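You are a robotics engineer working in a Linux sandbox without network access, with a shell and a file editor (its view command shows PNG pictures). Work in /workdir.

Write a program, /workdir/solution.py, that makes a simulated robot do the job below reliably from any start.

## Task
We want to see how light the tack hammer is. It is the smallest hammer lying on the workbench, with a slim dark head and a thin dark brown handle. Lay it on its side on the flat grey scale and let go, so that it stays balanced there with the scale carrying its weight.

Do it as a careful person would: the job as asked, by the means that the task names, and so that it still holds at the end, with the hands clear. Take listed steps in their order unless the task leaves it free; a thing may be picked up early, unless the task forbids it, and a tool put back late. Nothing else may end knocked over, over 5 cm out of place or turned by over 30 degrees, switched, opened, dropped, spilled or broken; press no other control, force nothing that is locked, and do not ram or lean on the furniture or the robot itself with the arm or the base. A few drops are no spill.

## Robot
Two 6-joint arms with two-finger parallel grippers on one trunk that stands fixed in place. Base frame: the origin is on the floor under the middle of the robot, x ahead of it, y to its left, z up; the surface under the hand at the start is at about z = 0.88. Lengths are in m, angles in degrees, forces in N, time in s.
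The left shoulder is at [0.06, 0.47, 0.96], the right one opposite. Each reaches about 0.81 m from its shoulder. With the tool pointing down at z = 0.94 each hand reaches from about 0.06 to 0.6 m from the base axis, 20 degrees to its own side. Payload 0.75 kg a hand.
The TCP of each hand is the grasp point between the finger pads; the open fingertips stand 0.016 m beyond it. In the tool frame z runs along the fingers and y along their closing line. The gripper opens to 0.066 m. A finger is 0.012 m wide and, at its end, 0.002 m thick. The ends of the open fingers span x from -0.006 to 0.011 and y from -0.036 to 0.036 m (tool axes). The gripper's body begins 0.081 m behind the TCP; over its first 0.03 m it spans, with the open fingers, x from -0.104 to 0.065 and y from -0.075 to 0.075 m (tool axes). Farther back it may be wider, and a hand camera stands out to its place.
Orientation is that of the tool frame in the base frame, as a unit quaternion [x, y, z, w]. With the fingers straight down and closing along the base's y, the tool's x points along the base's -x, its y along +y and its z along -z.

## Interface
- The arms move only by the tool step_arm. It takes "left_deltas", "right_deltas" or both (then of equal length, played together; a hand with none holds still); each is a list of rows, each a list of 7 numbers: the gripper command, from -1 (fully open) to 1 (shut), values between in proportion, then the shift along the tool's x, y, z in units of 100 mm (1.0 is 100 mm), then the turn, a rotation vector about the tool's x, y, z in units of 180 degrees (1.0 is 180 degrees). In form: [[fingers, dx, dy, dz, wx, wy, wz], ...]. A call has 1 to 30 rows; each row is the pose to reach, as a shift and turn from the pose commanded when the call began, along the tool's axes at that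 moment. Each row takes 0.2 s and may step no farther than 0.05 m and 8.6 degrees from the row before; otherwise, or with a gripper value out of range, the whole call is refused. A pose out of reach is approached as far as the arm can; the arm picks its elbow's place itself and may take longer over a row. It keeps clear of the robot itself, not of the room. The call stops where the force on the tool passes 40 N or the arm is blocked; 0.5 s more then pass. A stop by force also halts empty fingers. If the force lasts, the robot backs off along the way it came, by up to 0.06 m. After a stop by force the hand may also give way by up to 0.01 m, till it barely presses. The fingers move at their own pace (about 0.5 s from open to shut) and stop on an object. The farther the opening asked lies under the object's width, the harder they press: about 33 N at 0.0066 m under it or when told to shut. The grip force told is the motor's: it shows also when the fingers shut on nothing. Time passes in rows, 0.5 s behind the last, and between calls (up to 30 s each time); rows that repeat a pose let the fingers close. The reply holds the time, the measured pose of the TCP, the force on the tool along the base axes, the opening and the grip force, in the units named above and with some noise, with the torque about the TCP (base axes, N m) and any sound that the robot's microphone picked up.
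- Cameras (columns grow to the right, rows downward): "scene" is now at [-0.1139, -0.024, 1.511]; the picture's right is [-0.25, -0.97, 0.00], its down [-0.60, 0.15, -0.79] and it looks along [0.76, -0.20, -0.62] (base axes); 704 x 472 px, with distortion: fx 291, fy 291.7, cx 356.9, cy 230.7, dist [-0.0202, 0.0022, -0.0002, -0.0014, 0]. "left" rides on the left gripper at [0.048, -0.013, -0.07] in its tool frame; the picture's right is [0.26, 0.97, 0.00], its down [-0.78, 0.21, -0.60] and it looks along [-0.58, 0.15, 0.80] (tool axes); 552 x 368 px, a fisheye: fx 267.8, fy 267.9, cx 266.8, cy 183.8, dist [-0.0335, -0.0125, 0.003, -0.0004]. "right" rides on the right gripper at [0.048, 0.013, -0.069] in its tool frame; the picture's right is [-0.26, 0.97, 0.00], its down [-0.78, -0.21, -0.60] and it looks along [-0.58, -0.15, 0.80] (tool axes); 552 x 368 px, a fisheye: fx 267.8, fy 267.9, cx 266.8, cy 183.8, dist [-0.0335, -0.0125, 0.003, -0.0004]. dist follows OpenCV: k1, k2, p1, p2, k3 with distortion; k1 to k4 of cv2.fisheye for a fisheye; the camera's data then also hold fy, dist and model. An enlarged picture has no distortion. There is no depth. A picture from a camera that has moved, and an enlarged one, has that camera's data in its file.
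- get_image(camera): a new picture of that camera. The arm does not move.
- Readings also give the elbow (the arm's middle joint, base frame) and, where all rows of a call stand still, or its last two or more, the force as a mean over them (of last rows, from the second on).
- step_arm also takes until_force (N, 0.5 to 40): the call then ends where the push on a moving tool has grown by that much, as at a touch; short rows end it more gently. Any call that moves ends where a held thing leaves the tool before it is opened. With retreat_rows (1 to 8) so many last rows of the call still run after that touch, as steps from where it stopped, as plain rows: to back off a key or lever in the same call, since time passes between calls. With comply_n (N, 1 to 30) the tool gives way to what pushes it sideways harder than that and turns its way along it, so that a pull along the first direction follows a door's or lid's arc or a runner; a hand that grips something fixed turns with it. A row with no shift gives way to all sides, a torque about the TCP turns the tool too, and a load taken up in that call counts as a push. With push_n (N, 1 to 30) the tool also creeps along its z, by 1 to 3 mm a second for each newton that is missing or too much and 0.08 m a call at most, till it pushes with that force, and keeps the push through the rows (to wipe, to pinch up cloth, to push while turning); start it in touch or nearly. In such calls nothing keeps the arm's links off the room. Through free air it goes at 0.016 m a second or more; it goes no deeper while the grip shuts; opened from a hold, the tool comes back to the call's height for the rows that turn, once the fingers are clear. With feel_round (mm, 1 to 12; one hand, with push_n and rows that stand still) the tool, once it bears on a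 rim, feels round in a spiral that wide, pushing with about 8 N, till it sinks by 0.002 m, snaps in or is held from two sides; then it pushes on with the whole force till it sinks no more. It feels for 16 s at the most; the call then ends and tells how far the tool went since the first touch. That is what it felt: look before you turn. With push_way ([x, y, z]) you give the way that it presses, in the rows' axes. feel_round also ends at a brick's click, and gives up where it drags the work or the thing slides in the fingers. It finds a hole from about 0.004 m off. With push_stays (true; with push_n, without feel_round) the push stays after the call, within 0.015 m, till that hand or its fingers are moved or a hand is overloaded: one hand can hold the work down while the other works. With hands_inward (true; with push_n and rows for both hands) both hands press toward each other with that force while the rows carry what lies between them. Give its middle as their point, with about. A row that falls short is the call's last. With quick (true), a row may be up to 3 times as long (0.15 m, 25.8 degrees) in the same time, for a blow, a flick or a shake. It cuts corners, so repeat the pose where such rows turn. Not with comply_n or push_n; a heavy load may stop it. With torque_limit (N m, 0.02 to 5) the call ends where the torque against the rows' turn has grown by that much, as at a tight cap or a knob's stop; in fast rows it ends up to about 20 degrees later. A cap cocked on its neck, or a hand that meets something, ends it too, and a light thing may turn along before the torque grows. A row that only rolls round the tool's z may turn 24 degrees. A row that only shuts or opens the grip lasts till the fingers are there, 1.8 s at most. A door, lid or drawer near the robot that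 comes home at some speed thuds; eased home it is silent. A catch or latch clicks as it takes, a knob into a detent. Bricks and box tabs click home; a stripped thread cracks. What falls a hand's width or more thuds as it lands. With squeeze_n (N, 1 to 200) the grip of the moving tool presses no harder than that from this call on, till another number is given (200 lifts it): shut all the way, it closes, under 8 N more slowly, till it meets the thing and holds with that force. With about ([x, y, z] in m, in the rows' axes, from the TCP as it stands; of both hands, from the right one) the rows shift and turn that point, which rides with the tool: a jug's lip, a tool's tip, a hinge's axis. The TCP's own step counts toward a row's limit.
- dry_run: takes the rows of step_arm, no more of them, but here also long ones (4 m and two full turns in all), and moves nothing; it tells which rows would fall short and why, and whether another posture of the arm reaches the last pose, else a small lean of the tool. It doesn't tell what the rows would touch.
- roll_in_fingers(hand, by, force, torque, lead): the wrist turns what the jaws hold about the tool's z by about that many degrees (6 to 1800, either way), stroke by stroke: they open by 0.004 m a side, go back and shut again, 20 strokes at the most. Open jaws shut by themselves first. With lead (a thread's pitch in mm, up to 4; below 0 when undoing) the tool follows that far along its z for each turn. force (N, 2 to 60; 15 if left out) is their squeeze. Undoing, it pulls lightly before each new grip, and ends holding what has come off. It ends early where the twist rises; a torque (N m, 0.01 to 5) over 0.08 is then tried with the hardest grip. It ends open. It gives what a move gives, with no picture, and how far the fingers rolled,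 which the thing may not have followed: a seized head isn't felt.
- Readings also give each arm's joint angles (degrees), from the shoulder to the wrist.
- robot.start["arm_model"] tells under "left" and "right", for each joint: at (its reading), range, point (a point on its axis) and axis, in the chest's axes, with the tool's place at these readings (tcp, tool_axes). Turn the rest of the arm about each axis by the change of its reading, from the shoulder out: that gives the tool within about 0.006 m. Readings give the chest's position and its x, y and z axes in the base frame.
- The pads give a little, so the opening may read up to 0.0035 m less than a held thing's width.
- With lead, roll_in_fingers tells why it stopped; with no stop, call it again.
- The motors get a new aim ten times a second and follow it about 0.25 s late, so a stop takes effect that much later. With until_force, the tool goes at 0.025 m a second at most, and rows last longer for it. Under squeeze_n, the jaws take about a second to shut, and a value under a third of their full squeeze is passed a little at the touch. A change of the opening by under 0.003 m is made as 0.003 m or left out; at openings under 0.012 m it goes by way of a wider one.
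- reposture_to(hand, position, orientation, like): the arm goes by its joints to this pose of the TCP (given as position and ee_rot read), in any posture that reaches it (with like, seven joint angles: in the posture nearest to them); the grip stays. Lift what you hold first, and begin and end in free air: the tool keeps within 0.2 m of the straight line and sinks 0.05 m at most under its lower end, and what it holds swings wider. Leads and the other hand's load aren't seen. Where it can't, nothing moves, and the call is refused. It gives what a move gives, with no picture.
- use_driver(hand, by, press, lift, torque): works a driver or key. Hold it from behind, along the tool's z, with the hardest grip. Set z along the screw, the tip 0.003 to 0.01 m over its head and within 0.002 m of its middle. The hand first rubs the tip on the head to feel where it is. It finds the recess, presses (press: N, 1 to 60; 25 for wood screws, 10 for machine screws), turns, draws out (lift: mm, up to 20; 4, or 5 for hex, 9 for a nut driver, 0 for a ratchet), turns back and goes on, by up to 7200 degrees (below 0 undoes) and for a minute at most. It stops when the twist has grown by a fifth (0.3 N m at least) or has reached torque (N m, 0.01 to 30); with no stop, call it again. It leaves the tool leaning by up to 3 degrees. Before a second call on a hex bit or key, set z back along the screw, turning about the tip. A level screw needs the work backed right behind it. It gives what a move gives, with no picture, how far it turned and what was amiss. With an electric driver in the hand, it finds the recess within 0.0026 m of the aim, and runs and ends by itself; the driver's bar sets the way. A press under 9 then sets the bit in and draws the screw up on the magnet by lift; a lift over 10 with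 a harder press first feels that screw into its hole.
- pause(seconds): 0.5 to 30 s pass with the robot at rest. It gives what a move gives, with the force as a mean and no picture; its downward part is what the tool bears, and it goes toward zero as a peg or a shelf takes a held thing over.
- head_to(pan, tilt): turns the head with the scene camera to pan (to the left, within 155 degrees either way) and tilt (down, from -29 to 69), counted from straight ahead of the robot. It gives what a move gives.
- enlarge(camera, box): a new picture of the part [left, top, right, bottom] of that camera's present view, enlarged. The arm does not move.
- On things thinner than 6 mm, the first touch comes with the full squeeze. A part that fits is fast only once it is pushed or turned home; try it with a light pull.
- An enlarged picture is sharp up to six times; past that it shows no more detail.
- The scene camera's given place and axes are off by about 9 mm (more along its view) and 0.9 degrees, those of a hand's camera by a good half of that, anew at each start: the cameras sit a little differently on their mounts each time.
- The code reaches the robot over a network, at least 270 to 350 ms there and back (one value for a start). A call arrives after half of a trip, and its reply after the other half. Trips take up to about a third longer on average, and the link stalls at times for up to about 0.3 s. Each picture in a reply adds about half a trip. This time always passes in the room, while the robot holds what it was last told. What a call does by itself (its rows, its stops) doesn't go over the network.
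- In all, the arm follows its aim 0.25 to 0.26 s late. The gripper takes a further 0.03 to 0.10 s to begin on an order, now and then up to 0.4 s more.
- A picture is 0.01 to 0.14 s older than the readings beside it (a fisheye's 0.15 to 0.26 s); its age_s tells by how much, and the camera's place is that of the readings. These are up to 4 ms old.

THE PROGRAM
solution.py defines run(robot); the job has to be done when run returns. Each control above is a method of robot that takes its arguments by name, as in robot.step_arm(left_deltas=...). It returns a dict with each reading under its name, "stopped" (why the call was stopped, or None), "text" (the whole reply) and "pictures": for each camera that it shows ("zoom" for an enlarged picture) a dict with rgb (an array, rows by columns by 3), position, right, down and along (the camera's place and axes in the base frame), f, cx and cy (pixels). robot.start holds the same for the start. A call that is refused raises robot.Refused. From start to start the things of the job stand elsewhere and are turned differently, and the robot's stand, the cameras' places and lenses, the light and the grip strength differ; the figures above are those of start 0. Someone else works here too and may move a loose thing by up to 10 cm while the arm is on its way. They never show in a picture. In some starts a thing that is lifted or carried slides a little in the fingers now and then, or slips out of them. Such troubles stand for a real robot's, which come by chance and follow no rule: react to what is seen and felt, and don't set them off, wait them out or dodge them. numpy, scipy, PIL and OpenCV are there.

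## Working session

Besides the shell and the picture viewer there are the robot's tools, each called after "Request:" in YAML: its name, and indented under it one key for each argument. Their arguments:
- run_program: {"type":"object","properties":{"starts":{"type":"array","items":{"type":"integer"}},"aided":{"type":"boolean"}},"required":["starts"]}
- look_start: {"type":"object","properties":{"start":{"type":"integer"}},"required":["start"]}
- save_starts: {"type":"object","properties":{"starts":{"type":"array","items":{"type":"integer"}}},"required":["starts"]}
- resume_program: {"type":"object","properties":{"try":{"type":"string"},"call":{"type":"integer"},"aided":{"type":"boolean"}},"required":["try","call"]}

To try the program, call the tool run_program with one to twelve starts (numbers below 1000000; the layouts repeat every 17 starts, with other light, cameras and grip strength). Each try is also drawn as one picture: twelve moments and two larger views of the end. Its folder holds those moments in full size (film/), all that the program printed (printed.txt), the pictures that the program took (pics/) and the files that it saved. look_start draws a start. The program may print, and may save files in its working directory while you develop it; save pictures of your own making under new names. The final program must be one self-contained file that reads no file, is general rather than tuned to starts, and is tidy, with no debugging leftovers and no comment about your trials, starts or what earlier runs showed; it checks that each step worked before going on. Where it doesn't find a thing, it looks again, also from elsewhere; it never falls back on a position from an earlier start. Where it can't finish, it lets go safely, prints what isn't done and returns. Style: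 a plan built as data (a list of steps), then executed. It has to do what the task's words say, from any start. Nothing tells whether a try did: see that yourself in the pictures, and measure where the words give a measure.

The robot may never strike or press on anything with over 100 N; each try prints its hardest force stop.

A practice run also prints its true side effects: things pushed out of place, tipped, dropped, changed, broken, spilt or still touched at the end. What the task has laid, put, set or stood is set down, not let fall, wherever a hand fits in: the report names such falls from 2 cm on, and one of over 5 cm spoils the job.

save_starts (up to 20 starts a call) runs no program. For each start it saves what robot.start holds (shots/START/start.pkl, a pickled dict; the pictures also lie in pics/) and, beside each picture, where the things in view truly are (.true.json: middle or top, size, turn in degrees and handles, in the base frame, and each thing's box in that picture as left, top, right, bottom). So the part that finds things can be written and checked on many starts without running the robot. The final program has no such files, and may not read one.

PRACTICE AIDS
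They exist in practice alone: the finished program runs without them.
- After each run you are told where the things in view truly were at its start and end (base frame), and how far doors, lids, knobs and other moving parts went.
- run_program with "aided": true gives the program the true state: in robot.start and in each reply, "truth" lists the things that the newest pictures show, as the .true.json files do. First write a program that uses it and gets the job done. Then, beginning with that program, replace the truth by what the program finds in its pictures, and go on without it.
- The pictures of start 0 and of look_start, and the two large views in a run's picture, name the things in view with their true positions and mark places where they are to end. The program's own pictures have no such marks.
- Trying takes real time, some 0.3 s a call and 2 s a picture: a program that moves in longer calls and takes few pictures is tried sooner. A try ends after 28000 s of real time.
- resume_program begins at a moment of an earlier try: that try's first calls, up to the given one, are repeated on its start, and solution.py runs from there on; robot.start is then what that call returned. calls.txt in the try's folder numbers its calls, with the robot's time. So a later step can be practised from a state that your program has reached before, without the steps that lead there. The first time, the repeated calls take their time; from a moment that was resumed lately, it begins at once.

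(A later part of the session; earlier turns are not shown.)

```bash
                                      for layer in (self.light, self.red, self.warmth, self.yellow))
        return (light > -0.5) & (red < 0.06) & (np.abs(warmth) < 0.15) & (yellow < 0.055)


def find_hammer(picture):
    """The hammer's pose in a picture of the whole work area, or None."""
    view = TopView(picture, BENCH_Z + HAMMER_AXIS_HEIGHT)
    pose, score = view.fit(view.hammer_layers(), WHOLE_HAMMER, np.radians(np.arange(0, 360, 4)))
    return pose if score > GOOD_FIT else None


def find_hammer_near(picture, expected, surface):
    """The hammer's pose close to where it is expected, or None."""
    middle = to_world(expected, [(0.05, 0.0)])[0]
    view = TopView(picture, surface + HAMMER_AXIS_HEIGHT, (middle - 0.18, middle + 0.18))
    headings = expected[2] + np.radians(np.arange(-32, 33, 4))
    pose, score = view.fit(view.hammer_layers(), HAMMER_FRONT, headings)
    return pose if score > GOOD_FIT else None


def hammer_has_left(picture, hammer, surface):
    """Whether bare bench shows where the hammer lay. The arm may hide most of that place."""
    view = TopView(picture, surface + HAMMER_AXIS_HEIGHT)
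    spine = np.vstack([lattice([0.0], np.arange(-0.032, 0.033, 0.004)),
                       lattice(np.arange(0.004, HANDLE_END - 0.008, 0.004), [0.0])])
    bare = view.bare_bench(smoothing=0.5) & (view.light > -0.3)
    return view.sample(bare.astype(float), to_world(hammer, spine)).sum() > 2


def find_scale(picture, earlier=None):
    """The scale's pose, or None. With its button hidden it faces as it did earlier."""
    view = TopView(picture, SCALE_Z)
    pose, score = view.fit(view.scale_layers(), SCALE_TOP, np.radians(np.arange(0, 180, 4)))
    if score < GOOD_FIT:
        return None
    both_ways = np.array([pose, (*pose[:2], wrap(pose[2] + np.pi))])
    votes = [view.dark_spot(to_world(way, [BUTTON_AT])[0]) for way in both_ways]
    if np.ptp(votes) > 0.2:
        return both_ways[np.argmax(votes)]
    if earlier is None:
        return None
    return both_ways[np.abs(wrap(both_ways[:, 2] - earlier[2])).argmin()]


def display_shows_weight(picture, scale):
    """Whether the display's figures are wider than a lone zero with its unit."""
    across, along = np.arange(-0.008, 0.0081, 0.0005), np.arange(-0.027, 0.0271, 0.0005)
    points = to_world(scale, lattice(across, along) + DISPLAY_AT).reshape(len(across), len(along), 2)
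    green = colours_at(picture, points, SCALE_Z)[..., 1]
    inked = along[(green < 0.65 * np.percentile(green, 85)).mean(0) > 0.1]
    return inked.size > 0 and np.ptp(inked) > 0.036


class Room:
    """How far each place is from the bench's edge and from all things but hammer and scale."""

    def __init__(self, picture, hammer, scale):
        self.view = TopView(picture, BENCH_Z + HAMMER_AXIS_HEIGHT)
        at_hammer = to_local(hammer, self.view.points)
        free = (self.view.bare_bench(smoothing=2.0)
                | (np.minimum(head_distance(at_hammer), handle_distance(at_hammer)) < 0.018)
                | (scale_distance(to_local(scale, self.view.points)) < 0.02))
        taken = ndimage.binary_opening(~free, np.ones((5, 5)))
        self.distance = ndimage.distance_transform_edt(~taken) * TopView.CELL

    def around(self, poses, outline):
        return self.view.sample(self.distance, to_world(poses, outline)).min(-1)


# ---------------------------------------------------------------- planning

class Grip(NamedTuple):
    """A way to hold the handle: with which hand, how far from the head, at which angles."""
    hand: str
    along: float
    tilt: float
    lean: float

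    def cost(self):
        """Best is near the balance point, with the wrist set back a little."""
        return 100 * (self.along - 0.04) + ((self.tilt - 20) / 20) ** 2 + abs(self.lean) / 5

    def tool_pose(self, hammer, z):
        point = to_world(hammer, [(self.along, 0.0)])[0]
        return np.array([*point, z]), tool_rotation(hammer[2], self.tilt, self.lean)

    def fingers(self):
        """The strip that the open fingertips sweep, in the hammer's axes."""
        return lattice([self.along - 0.005, self.along + 0.015], np.linspace(-0.036, 0.036, 5))


GRIPS = [Grip(*choice) for choice in itertools.product(
    SIDES, (0.04, 0.05, 0.065), (-15, 0, 10, 20, 25, 30, 35), (0, -8, 8))]


class Move(NamedTuple):
    """Where the hammer is taken next, with which grip and by which poses."""
    cost: float
    grip: Grip
    path: np.ndarray
    onto_scale: bool


def shortfall(margin, wanted, least=-np.inf):
    """A cost that is 0 at the wanted margin, 1 a centimetre under it, infinite under the least."""
    return np.where(margin < least, np.inf, (np.maximum(wanted - margin, 0) / 0.01) ** 2)


class Planner:
    """Chooses the next move of the hammer for the bench as it was last seen."""
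    RELAY_COST = 3.0
    MISS_COST = 3.0

    def __init__(self, arms, hammer, scale, room):
        self.arms, self.hammer, self.scale, self.room = arms, hammer, scale, room

    def reach_cost(self, grip, poses, height, least=0.012):
        """An arm near full stretch holds its height badly, so it keeps some length to spare."""
        arm = self.arms[grip.hand]
        forward, left, up = -arm.hand_length * tool_rotation(0, grip.tilt, grip.lean).apply([0, 0, 1])
        wrist = to_world(poses + arm.offset, [(grip.along + forward, left)])[..., 0, :] - arm.shoulder[:2]
        rise = BENCH_Z + TIP_HEIGHT + height + up - arm.shoulder[2]
        spare = arm.length - np.hypot(np.linalg.norm(wrist, axis=-1), rise)
        roll = np.abs(poses[..., 2] - np.arctan2(wrist[..., 1], wrist[..., 0]))
        return np.where(roll > np.radians(150), np.inf, 0.5 * shortfall(spare, 0.05, least) + 0.2 * roll ** 2)

    def pick_cost(self, grip, missed):
        """The fingers keep off the button and the scale's edge, and off places where they missed."""
        fingers = grip.fingers()
        off_edge = abs(margin_outside(self.scale, self.hammer, fingers))
        return float(grip.cost() + 0.5 * self.reach_cost(grip, self.hammer, 0.025, least=0.003)
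                     + 3 * shortfall(button_margin(self.scale, self.hammer, fingers), 0.02)
                     + shortfall(off_edge, 0.01)
                     + self.MISS_COST * sum(grip.along == miss.along for miss in missed))

    def scale_places(self):
        """Poses on the scale and their costs: central, off the button and display, clear of things."""
        offsets = np.arange(-0.09, 0.091, 0.0075)
        grid = lattice(offsets, offsets, np.radians(np.arange(-150, 151, 7.5)))
        poses = np.column_stack([to_world(self.scale, grid[:, :2]), grid[:, 2]])
        outline = to_local(self.scale, to_world(poses, OUTLINE))
        off_centre = to_local(self.scale, to_world(poses, [(0.055, 0.0)]))[:, 0]
        costs = (shortfall(margin_inside(self.scale, poses, HEAD_OUTLINE), 0.028, 0.012)
                 + shortfall(margin_inside(self.scale, poses, HAMMER_MIDDLE), 0.028, 0.01)
                 + shortfall(button_margin(self.scale, poses, OUTLINE), 0.045, 0.025)
                 + shortfall(self.room.around(poses, HANDLE_OUTLINE), 0.045, 0.02)
                 + 0.5 * shortfall(box_distance(outline, DISPLAY_HALF, DISPLAY_AT).min(-1), 0.018)
                 + (np.linalg.norm(off_centre, axis=-1) / 0.025) ** 2)
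        return poses[np.isfinite(costs)], costs[np.isfinite(costs)]

    def bench_places(self):
        """Poses on free bench and their costs."""
        poses = lattice(np.arange(0.22, 0.56, 0.015), np.arange(-0.3, 0.301, 0.015),
                        np.radians(np.arange(-90, 91, 15)))
        costs = (0.3 * shortfall(self.room.around(poses, HEAD_OUTLINE), 0.09, 0.055)
                 + shortfall(self.room.around(poses, HANDLE_OUTLINE), 0.045, 0.02)
                 + shortfall(margin_outside(self.scale, poses, OUTLINE), 0.045, 0.02)
                 + 2 * np.linalg.norm(poses[:, :2] - self.hammer[:2], axis=-1))
        return poses[np.isfinite(costs)], costs[np.isfinite(costs)]

    def route(self, grip, goal):
        """The cost of the cheapest path to the goal through one pose on the way, and that path."""
        routes = []
        for shifted, turned, back in itertools.product((0.5, 0, 1), (0.5, 0, 1), (0, 0.04, 0.08, -0.04)):
            via = self.hammer + (goal - self.hammer) * (shifted, shifted, turned) - (back, 0, 0)
            path = between([self.hammer, via, goal], 0.03)
            costs = (shortfall(self.room.around(path, OUTLINE), 0.03)
                     + 0.2 * shortfall(self.room.around(path, HEAD_OUTLINE), 0.06)
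                     + 0.2 * shortfall(button_margin(self.scale, path, HEAD_OUTLINE), 0.02)
                     + 0.1 * shortfall(button_margin(self.scale, path, HANDLE_OUTLINE), 0.01)
                     + 0.1 * self.reach_cost(grip, path, CARRY_HEIGHT, least=-np.inf) + 0.05)
            routes.append((0.2 * costs[1:].sum(), path))
        return min(routes, key=lambda route: route[0])

    def best_move(self, grips, poses, costs, onto_scale):
        """The cheapest move to one of the poses with one of the grips (a dict of their costs)."""
        choices = []
        for grip, grip_cost in grips.items():
            totals = grip_cost + costs + self.reach_cost(grip, poses, CARRY_HEIGHT)
            choices += [(totals[i], grip, poses[i]) for i in np.argsort(totals)[:8] if np.isfinite(totals[i])]
        moves = []
        for total, grip, goal in sorted(choices, key=lambda choice: choice[0])[:10]:
            route_cost, path = self.route(grip, goal)
            moves.append(Move(total + route_cost, grip, path, onto_scale))
        return min(moves, key=lambda move: move.cost, default=None)

    def next_move(self, held=None, missed=()):
        """Straight onto the scale, or to a place from which a new grip does that better, or None."""
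        grips = {held: 0.0} if held else {grip: self.pick_cost(grip, missed) for grip in GRIPS}
        on_scale, scale_costs = self.scale_places()
        on_bench, bench_costs = self.bench_places()
        onward = np.full(len(on_bench), np.inf)
        for grip in GRIPS:
            laying = np.min(scale_costs + self.reach_cost(grip, on_scale, CARRY_HEIGHT), initial=np.inf)
            taking = grip.cost() + self.reach_cost(grip, on_bench, 0.025, least=0.025)
            onward = np.minimum(onward, taking + laying)
        moves = [self.best_move(grips, on_scale, scale_costs, True),
                 self.best_move(grips, on_bench, bench_costs + onward + self.RELAY_COST, False)]
        return min(filter(None, moves), key=lambda move: move.cost, default=None)


# ------------------------------------------------------------------ moving

class Arm:
    """One arm. Its joints are soft and sticky, so every move starts from the measured pose.

    The offset is what has to be added to a pose seen by the scene camera to get
    the pose at which this arm finds the thing.
    """

    def __init__(self, robot, hand):
        self.robot, self.hand = robot, hand
        model = robot.start["arm_model"][hand]
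        shoulder, elbow, wrist = np.array(model["point"])[[1, 3, 5]]
        self.shoulder = shoulder + robot.start["chest position"]
        self.length = np.linalg.norm(elbow - shoulder) + np.linalg.norm(wrist - elbow)
        self.hand_length = np.linalg.norm(model["tcp"] - wrist)
        self.offset = np.zeros(3)
        self.fingers = -1.0
        self.read(robot.start)

    def read(self, reply):
        self.position = np.array(reply[f"{self.hand}_position"])
        self.rotation = Rotation.from_quat(reply[f"{self.hand}_ee_rot"])
        self.opening = reply[f"{self.hand}_grip_width"]
        self.push_up = reply[f"{self.hand}_ft_force"][2]

    def send(self, rows):
        rows = [[self.fingers, *map(float, row)] for row in rows]
        reply = self.robot.step_arm(**{f"{self.hand}_deltas": rows})
        self.read(reply)
        if reply["stopped"]:
            raise Trouble(reply["stopped"])

    def move(self, position, rotation=None, stride=0.03):
        """One straight move toward a pose; without a rotation the hand doesn't turn."""
        back = self.rotation.inv()
        shift = back.apply(position - self.position)
        turn = np.zeros(3) if rotation is None else (back * rotation).as_rotvec(degrees=True)
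        count = int(max(np.linalg.norm(shift) / stride, np.linalg.norm(turn) / (200 * stride))) + 1
        whole = np.concatenate([shift / 0.1, turn / 180])
        self.send([whole * row / count for row in range(1, min(count, 30) + 1)])

    def go(self, position, rotation=None, tolerance=0.005, stride=0.03):
        """Moves, and corrects what is left, until the hand is at the pose."""
        for _ in range(5):
            self.move(position, rotation, stride)
            miss = np.linalg.norm(position - self.position)
            if miss < tolerance:
                return
        if miss > tolerance + 0.012:
            raise Trouble(f"the {self.hand} hand stays {miss * 1000:.0f} mm off its aim")

    def set_opening(self, width):
        self.fingers = 1 - 2 * width / FULL_OPENING
        self.send(np.zeros((3, 6)))

    def rise_to(self, z):
        for _ in range(5):
            if self.position[2] > z - 0.007:
                return
            self.move(np.array([*self.position[:2], z]), stride=0.01)
        raise Trouble(f"the {self.hand} hand doesn't rise")

    def touch_down(self, expected):
        """Sinks in small steps until the hand no longer follows; returns its height there.

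        Friction also holds the hand for a while, so a standstill counts only under
        a clear load, or near the expected height if it lasts or the load has grown.
        """
        heights = [self.position[2]]
        while heights[-1] > expected - 0.02 and len(heights) < 60:
            self.move(self.position - (0, 0, TOUCH_STEP))
            height = self.position[2]
            steps_standing = sum(earlier < height + TOUCH_STEP / 2 for earlier in heights)
            arrived = height < min(expected + 0.012, heights[0] - 0.005)
            loaded = self.push_up > (9 if arrived else 15)
            if (loaded and steps_standing >= 2) or (arrived and steps_standing >= 5):
                return height
            heights.append(height)
        raise Trouble(f"the {self.hand} hand felt no surface")

    def ease_off(self):
        """Takes the pressure back until the fingertips just leave the surface."""
        pressed = self.position[2]
        for _ in range(15):
            self.move(self.position + (0, 0, TOUCH_STEP))
            if self.position[2] > pressed + 0.0005:
                return

    def park(self, place):
        """Lets go, rises clear of what lies on the bench and leaves the scene camera's view."""
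        spot = np.multiply(place, (1, SIDES[self.hand], 1))
        if self.fingers > 0:
            self.set_opening(RELEASE_OPENING)
        self.rise_to(SCALE_Z + TIP_HEIGHT + 0.04)
        if self.position[2] < BENCH_Z + 0.12:
            self.move(self.position + self.rotation.apply([0.04, 0, -0.06]))
        if np.linalg.norm(spot - self.position) > 0.03:
            self.go(spot, tool_rotation(0), tolerance=0.02, stride=0.035)


# ----------------------------------------------------------------- the job

class Hold(NamedTuple):
    """The hammer in a hand: the grip, where it was taken, and the hand's height on the bench."""
    grip: Grip
    taken_from: np.ndarray
    bench_level: float


class Job:
    """What is known about the bench and the hands, and the steps that a plan is made of."""

    def __init__(self, robot):
        self.robot = robot
        self.arms = {hand: Arm(robot, hand) for hand in SIDES}
        self.scene = self.hammer = self.scale = self.room = self.hold = None
        self.missed = []
        self.scale_in_view = self.laid = self.done = False

    @property
    def holder(self):
        return self.arms[self.hold.grip.hand]

    # Plans

    def plan(self):
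        """The steps of the next round, each as its name and its arguments."""
        if self.hammer is None:
            return [("survey",), ("check_result",)]
        planner = Planner(self.arms, self.hammer, self.scale, self.room)
        if self.hold is None:
            move = planner.next_move(missed=self.missed)
            if move is None:
                raise Trouble("no hand can take the hammer to the scale")
            return [("sight", move.grip), ("grasp", move.grip)]
        move = planner.next_move(held=self.hold.grip) if self.scale_in_view else None
        if move is None:
            return self.plan_to_put_back()
        return [("lift",), ("carry", move.path), ("check_scale",), ("set_down", move.onto_scale)]

    def plan_to_put_back(self):
        path = between([self.hammer, self.hold.taken_from], 0.03)
        return [("lift",), ("carry", path), ("set_down", False)]

    def execute(self, steps):
        """Runs steps until one fails; returns whether all of them worked."""
        try:
            for name, *arguments in steps():
                getattr(self, name)(*arguments)
        except (Trouble, self.robot.Refused) as trouble:
            print(trouble)
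            return False
        return True

    # Looking

    def enlarged(self, area):
        corners = [(x, y, BENCH_Z) for x, y in lattice(*zip(*area))]
        pixels = np.clip(project(self.scene, corners), 0, self.scene["rgb"].shape[1::-1])
        box = [int(value) for value in (*pixels.min(0), *pixels.max(0))]
        return self.robot.enlarge(camera="scene", box=box)["pictures"]["zoom"]

    def clear_view(self, place=PARKS[0]):
        for arm in sorted(self.arms.values(), key=lambda arm: arm.position[2]):
            arm.park(place)

    def survey(self):
        """Finds hammer and scale, if need be with the head aimed and the arms parked elsewhere."""
        for place, (pan, tilt) in itertools.product(PARKS, HEAD_AIMS):
            self.clear_view(place)
            self.robot.head_to(pan=pan, tilt=tilt)
            self.scene = self.robot.get_image(camera="scene")["pictures"]["scene"]
            picture = self.enlarged(WORK_AREA)
            hammer, scale = find_hammer(picture), find_scale(picture, self.scale)
            if hammer is not None and scale is not None:
                hammer = find_hammer_near(picture, hammer, surfaces_under(scale, hammer, HEAD_OUTLINE)[0])
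            if hammer is not None and scale is not None:
                self.hammer, self.scale, self.room = hammer, scale, Room(picture, hammer, scale)
                self.scale_in_view = True
                return
        raise Trouble(f"the {'hammer' if hammer is None else 'scale'} is not to be seen")

    def check_result(self):
        """Done if the hammer was set down, lies well inside the scale and touches nothing else."""
        if not self.laid:
            return
        self.done = (margin_inside(self.scale, self.hammer, HEAD_OUTLINE) > 0.002
                     and margin_inside(self.scale, self.hammer, HAMMER_MIDDLE) > 0.005
                     and button_margin(self.scale, self.hammer, OUTLINE) > 0.004
                     and self.room.around(self.hammer, HANDLE_OUTLINE) > 0.008)
        if not self.done:
            raise Trouble("the hammer doesn't lie well on the scale yet")
        close_up = self.enlarged((self.scale[:2] - 0.15, self.scale[:2] + 0.15))
        if not display_shows_weight(close_up, self.scale):
            print("no weight could be made out on the display")

    def check_scale(self):
        """The scale has to be where the plan took it to be."""
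        scale = find_scale(self.enlarged(WORK_AREA), self.scale)
        if scale is None:
            self.scale_in_view = False
            raise Trouble("the scale is not to be seen past the arm")
        corners = lattice(*[(-half, half) for half in SCALE_HALF])
        if np.linalg.norm(to_world(scale, corners) - to_world(self.scale, corners), axis=-1).max() > 0.015:
            self.scale = scale
            raise Trouble("the scale has moved")

    # Handling

    def sight(self, grip):
        """Closes in on the hammer, measuring with the hand's camera where it lies for this arm."""
        arm = self.arms[grip.hand]
        surfaces = surfaces_under(self.scale, self.hammer, HEAD_OUTLINE)
        seen = self.hammer + arm.offset
        self.laid = False
        arm.set_opening(FULL_OPENING)
        for back in LOOK_OFFSETS:
            position, rotation = grip.tool_pose(seen, surfaces[-1] + TIP_HEIGHT)
            arm.go(position + rotation.apply(back), rotation, tolerance=0.01)
            self.robot.pause(seconds=0.5)
            picture = self.robot.get_image(camera=grip.hand)["pictures"][grip.hand]
            seen = find_hammer_near(picture, seen, surfaces[0])
            if (seen is None or np.linalg.norm(seen[:2] - self.hammer[:2]) > 0.07
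                    or hammer_has_left(self.enlarged(WORK_AREA), self.hammer, surfaces[0])):
                raise Trouble("the hammer is no longer where it was seen")
        arm.offset = np.array([*(seen - self.hammer)[:2], wrap(seen[2] - self.hammer[2])])

    def grasp(self, grip):
        """Feels for the surface with the open fingers astride the handle, then shuts them."""
        arm = self.arms[grip.hand]
        surfaces = surfaces_under(self.scale, self.hammer, grip.fingers())
        for height in (0.04, 0.025):
            pose = grip.tool_pose(self.hammer + arm.offset, surfaces[-1] + TIP_HEIGHT + height)
            arm.go(*pose, tolerance=0.006, stride=0.015)
        touched = arm.touch_down(surfaces[0] + TIP_HEIGHT)
        surface = surfaces[np.abs(surfaces + TIP_HEIGHT - touched).argmin()]
        if touched < surface + TIP_HEIGHT + 0.014:
            arm.move(arm.position + (0, 0, 2 * TOUCH_STEP))
            arm.set_opening(0.0)
        if not arm_holds_handle(arm):
            self.missed.append(grip)
            raise Trouble("the fingers missed the handle")
        self.hold = Hold(grip, self.hammer, touched - (surface - BENCH_Z))

    def check_hold(self):
        if not arm_holds_handle(self.holder):
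            raise Trouble("the handle has left the fingers")

    def lift(self):
        self.holder.rise_to(self.hold.bench_level + CARRY_HEIGHT - 0.003)
        self.check_hold()

    def carry(self, path):
        """Carries low and in short moves, each of which corrects the height."""
        for pose in path[1:]:
            aim = self.hold.grip.tool_pose(pose + self.holder.offset, self.hold.bench_level + CARRY_HEIGHT)
            self.holder.move(*aim, stride=0.015)
            self.hammer = pose
            self.check_hold()
        if np.linalg.norm(aim[0][:2] - self.holder.position[:2]) > 0.007:
            self.holder.go(*aim, tolerance=0.008, stride=0.015)

    def set_down(self, onto_scale):
        """Lowers the hammer until it is felt to rest, and only then lets go."""
        self.holder.touch_down(self.hold.bench_level + (SCALE_HEIGHT if onto_scale else 0.0))
        self.holder.ease_off()
        self.check_hold()
        self.holder.set_opening(RELEASE_OPENING)
        self.hold, self.hammer, self.laid = None, None, onto_scale

    def take_stock(self):
        """After a failed step: keeps a hammer that is still held, otherwise looks afresh."""
        if self.hold is None or not arm_holds_handle(self.holder):
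            self.hold = self.hammer = None


def run(robot):
    job = Job(robot)
    troubles = 0
    for _ in range(MAX_ROUNDS):
        if job.done or troubles == MAX_TROUBLES:
            break
        if not job.execute(job.plan):
            troubles += 1
            job.take_stock()
    if job.done:
        print("done: the tack hammer lies on the scale")
        return
    if job.hold:
        job.execute(job.plan_to_put_back)
    job.execute(lambda: [("clear_view",)])
    print("not done: the tack hammer is not confirmed to lie on the scale")
EOF
python - <<'EOF'
s=open('/workdir/dev/main.py').read()
s=s.replace("arm_holds_handle(arm)","arm.holds_handle()").replace("arm_holds_handle(self.holder)","self.holder.holds_handle()")
s=s.replace('''    def send(self, rows):''','''    def holds_handle(self):
        return HANDLE_WIDTHS[0] < self.opening < HANDLE_WIDTHS[1]

    def send(self, rows):''')
# plans as plain lists; a missing plan is itself a step
s=s.replace('''                raise Trouble("no hand can take the hammer to the scale")
''','''                return [("fail", "no hand can take the hammer to the scale")]
''')
s=s.replace("in steps():","in steps:").replace("job.execute(job.plan):","job.execute(job.plan()):").replace("job.execute(job.plan_to_put_back)","job.execute(job.plan_to_put_back())").replace('job.execute(lambda: [("clear_view",)])','job.execute([("clear_view",)])')
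s=s.replace('''    def take_stock(self):''','''    # Failing

    def fail(self, reason):
        raise Trouble(reason)

    def take_stock(self):''')
open('/workdir/dev/main.py','w').write(s)
EOF
cat > dev/wrap.py <<'EOF'


import pickle as _pk
class _Rec:
    def __init__(s, r):
        s._r = r; s.start = r.start; s.Refused = r.Refused; s.log = [('start', {}, r.start)]
    def __getattr__(s, n):
        f = getattr(s._r, n)
        def g(**k):
            rep = f(**k); s.log.append((n, k, rep)); return rep
        return g
_run = run
_HOOK = globals().get('_HOOK')
def run(robot):
    rec = _Rec(robot)
    _exec = Job.execute
    def execute(self, steps):
        for st in steps:
            off = self.holder.offset if self.hold else self.arms[st[1].hand].offset if st[0] == 'grasp' else np.zeros(3)
            rec.log.append(('step', {'name': st[0], 'args': [tuple(a) if isinstance(a, tuple) else a for a in st[1:]], 'hammer': self.hammer, 'scale': self.scale, 'offset': off, 'table_z': self.hold.bench_level if self.hold else 0.0}, {}))
            if not _exec(self, [st]): return False
            if _HOOK: _HOOK(self, st)
        return True
    Job.execute = execute
    try:
        _run(rec)
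    finally:
        Job.execute = _exec
        _pk.dump(rec.log, open('log.pkl', 'wb'))
EOF
cat > dev/t_plan2.py <<'EOF'
import sys,glob,time,pickle; sys.path.insert(0,'/workdir/dev')
import numpy as np, cv2, main as M
from cam import truth, save
from t_plan import draw, show, Rb
np.set_printoptions(precision=3, suppress=True, linewidth=200, floatmode='fixed')
paths=sorted(glob.glob('/workdir/runs/00[45]_start*/log.pkl'),key=lambda p:int(p.split('start')[1].split('/')[0])%17)
ims=[]
for path in paths:
    log=pickle.load(open(path,'rb'))
    Z=[r['pictures']['zoom'] for n,k,r in log if n=='enlarge']
    rb=Rb(log[0][2]); arms={h:M.Arm(rb,h) for h in M.SIDES}
    h=M.find_hammer(Z[0]); sc=M.find_scale(Z[0]); h2=M.find_hammer_near(Z[0],h,0.88); room=M.Room(Z[0],h2,sc)
    t=time.time(); mv=M.Planner(arms,h2,sc,room).next_move(); t=time.time()-t
    f=lambda m:m and f"{m.cost:.1f} {tuple(m.grip)} {m.onto_scale} {m.path[-1]} n{len(m.path)}"
    out=f"{path[14:-8]} {t:.1f}s dh{(h2-h)*(1000,1000,57)} {f(mv)}"
    im=np.ascontiguousarray(show(Z[0],room,mv)[::-1,::-1])
    if mv and not mv.onto_scale:
        m2=M.Planner(arms,mv.path[-1],sc,room).next_move(); out+=' then '+f(m2); draw(im,room.view,m2.path[-1],(0,255,0),2)
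    print(out); ims.append(im[::-1,::-1])
save('/tmp/a.png',cv2.resize(np.vstack([np.hstack(ims[i*5:i*5+5]+[ims[0]*0]*(5-len(ims[i*5:i*5+5]))) for i in range(4)]),None,fx=0.72,fy=0.72,interpolation=cv2.INTER_AREA))
EOF
python dev/t_plan2.py
```

```text
004_start102 0.4s dh[ 0.803  0.616 -0.415] 5.0 ('left', 0.04, 20, 0) False [0.370 0.030 0.262] n10 then 1.1 ('right', 0.04, 30, 0) True [ 0.360 -0.223  0.785] n15
005_start102 0.4s dh[ 0.803  0.616 -0.415] 5.0 ('left', 0.04, 20, 0) False [0.370 0.030 0.262] n10 then 1.1 ('right', 0.04, 30, 0) True [ 0.360 -0.223  0.785] n15
004_start103 0.5s dh[-0.042  0.442 -0.615] 1.2 ('left', 0.04, 30, 0) True [ 0.341 -0.041 -0.654] n13
004_start104 0.5s dh[ 0.983  0.563 -0.729] 2.0 ('left', 0.04, 35, 0) True [ 0.351 -0.076 -1.309] n21
004_start105 0.4s dh[0.000 0.000 0.000] 4.5 ('left', 0.04, 20, 0) False [0.325 0.000 0.000] n7 then 0.8 ('right', 0.04, 20, 0) True [ 0.336 -0.264  1.047] n19
005_start106 0.5s dh[0.000 0.000 0.000] 4.9 ('left', 0.04, 20, 0) False [0.355 0.045 0.524] n11 then 1.0 ('right', 0.04, 30, 0) True [ 0.359 -0.213  1.047] n15
005_start107 0.5s dh[-0.374  0.198 -0.427] 4.0 ('left', 0.04, 35, 0) True [ 0.312 -0.103 -1.309] n21
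005_start108 0.5s dh[ 0.735  0.245 -0.440] 6.7 ('left', 0.04, 20, 0) False [0.340 0.075 1.309] n17 then 1.6 ('right', 0.04, 35, 0) True [ 0.459 -0.078  0.524] n15
005_start109 0.5s dh[0.000 0.000 0.000] 2.0 ('left', 0.04, 35, 0) True [ 0.472  0.026 -0.916] n14
005_start110 0.5s dh[ 0.000 -2.000  0.000] 0.9 ('left', 0.04, 20, 0) True [ 0.392  0.064 -1.440] n17
005_start111 0.5s dh[0.000 0.000 0.000] 1.3 ('left', 0.04, 25, 0) True [ 0.270 -0.035  0.000] n9
005_start112 0.4s dh[0.000 0.000 0.000] 5.0 ('left', 0.04, 30, 0) False [0.355 0.000 0.000] n7 then 1.0 ('right', 0.04, 25, 0) True [ 0.368 -0.217  0.131] n10
005_start113 0.4s dh[0.000 0.000 0.000] 5.4 ('left', 0.04, 25, 0) False [0.355 0.030 0.262] n8 then 1.6 ('right', 0.04, 30, 0) True [ 0.521 -0.159  1.440] n19
005_start114 0.5s dh[0.000 0.000 0.000] 4.9 ('left', 0.04, 20, 0) False [0.325 0.030 0.262] n7 then 1.2 ('right', 0.04, 25, 0) True [ 0.278 -0.170 -0.262] n13
005_start115 0.5s dh[-0.009  0.464 -0.528] 1.4 ('left', 0.04, 30, 0) True [ 0.443  0.036 -1.440] n16
005_start116 0.5s dh[0.000 0.000 0.000] 1.7 ('left', 0.04, 30, 0) True [ 0.366 -0.013 -0.131] n9
004_start100 0.5s dh[0.000 0.000 0.000] 1.7 ('left', 0.04, 30, 0) True [ 0.337 -0.054 -0.654] n14
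004_start101 0.5s dh[-0.843  0.221 -0.314] 4.6 ('left', 0.04, 20, 0) False [0.325 0.030 0.262] n10 then 0.8 ('right', 0.04, 25, 0) True [ 0.298 -0.217  1.047] n17
```

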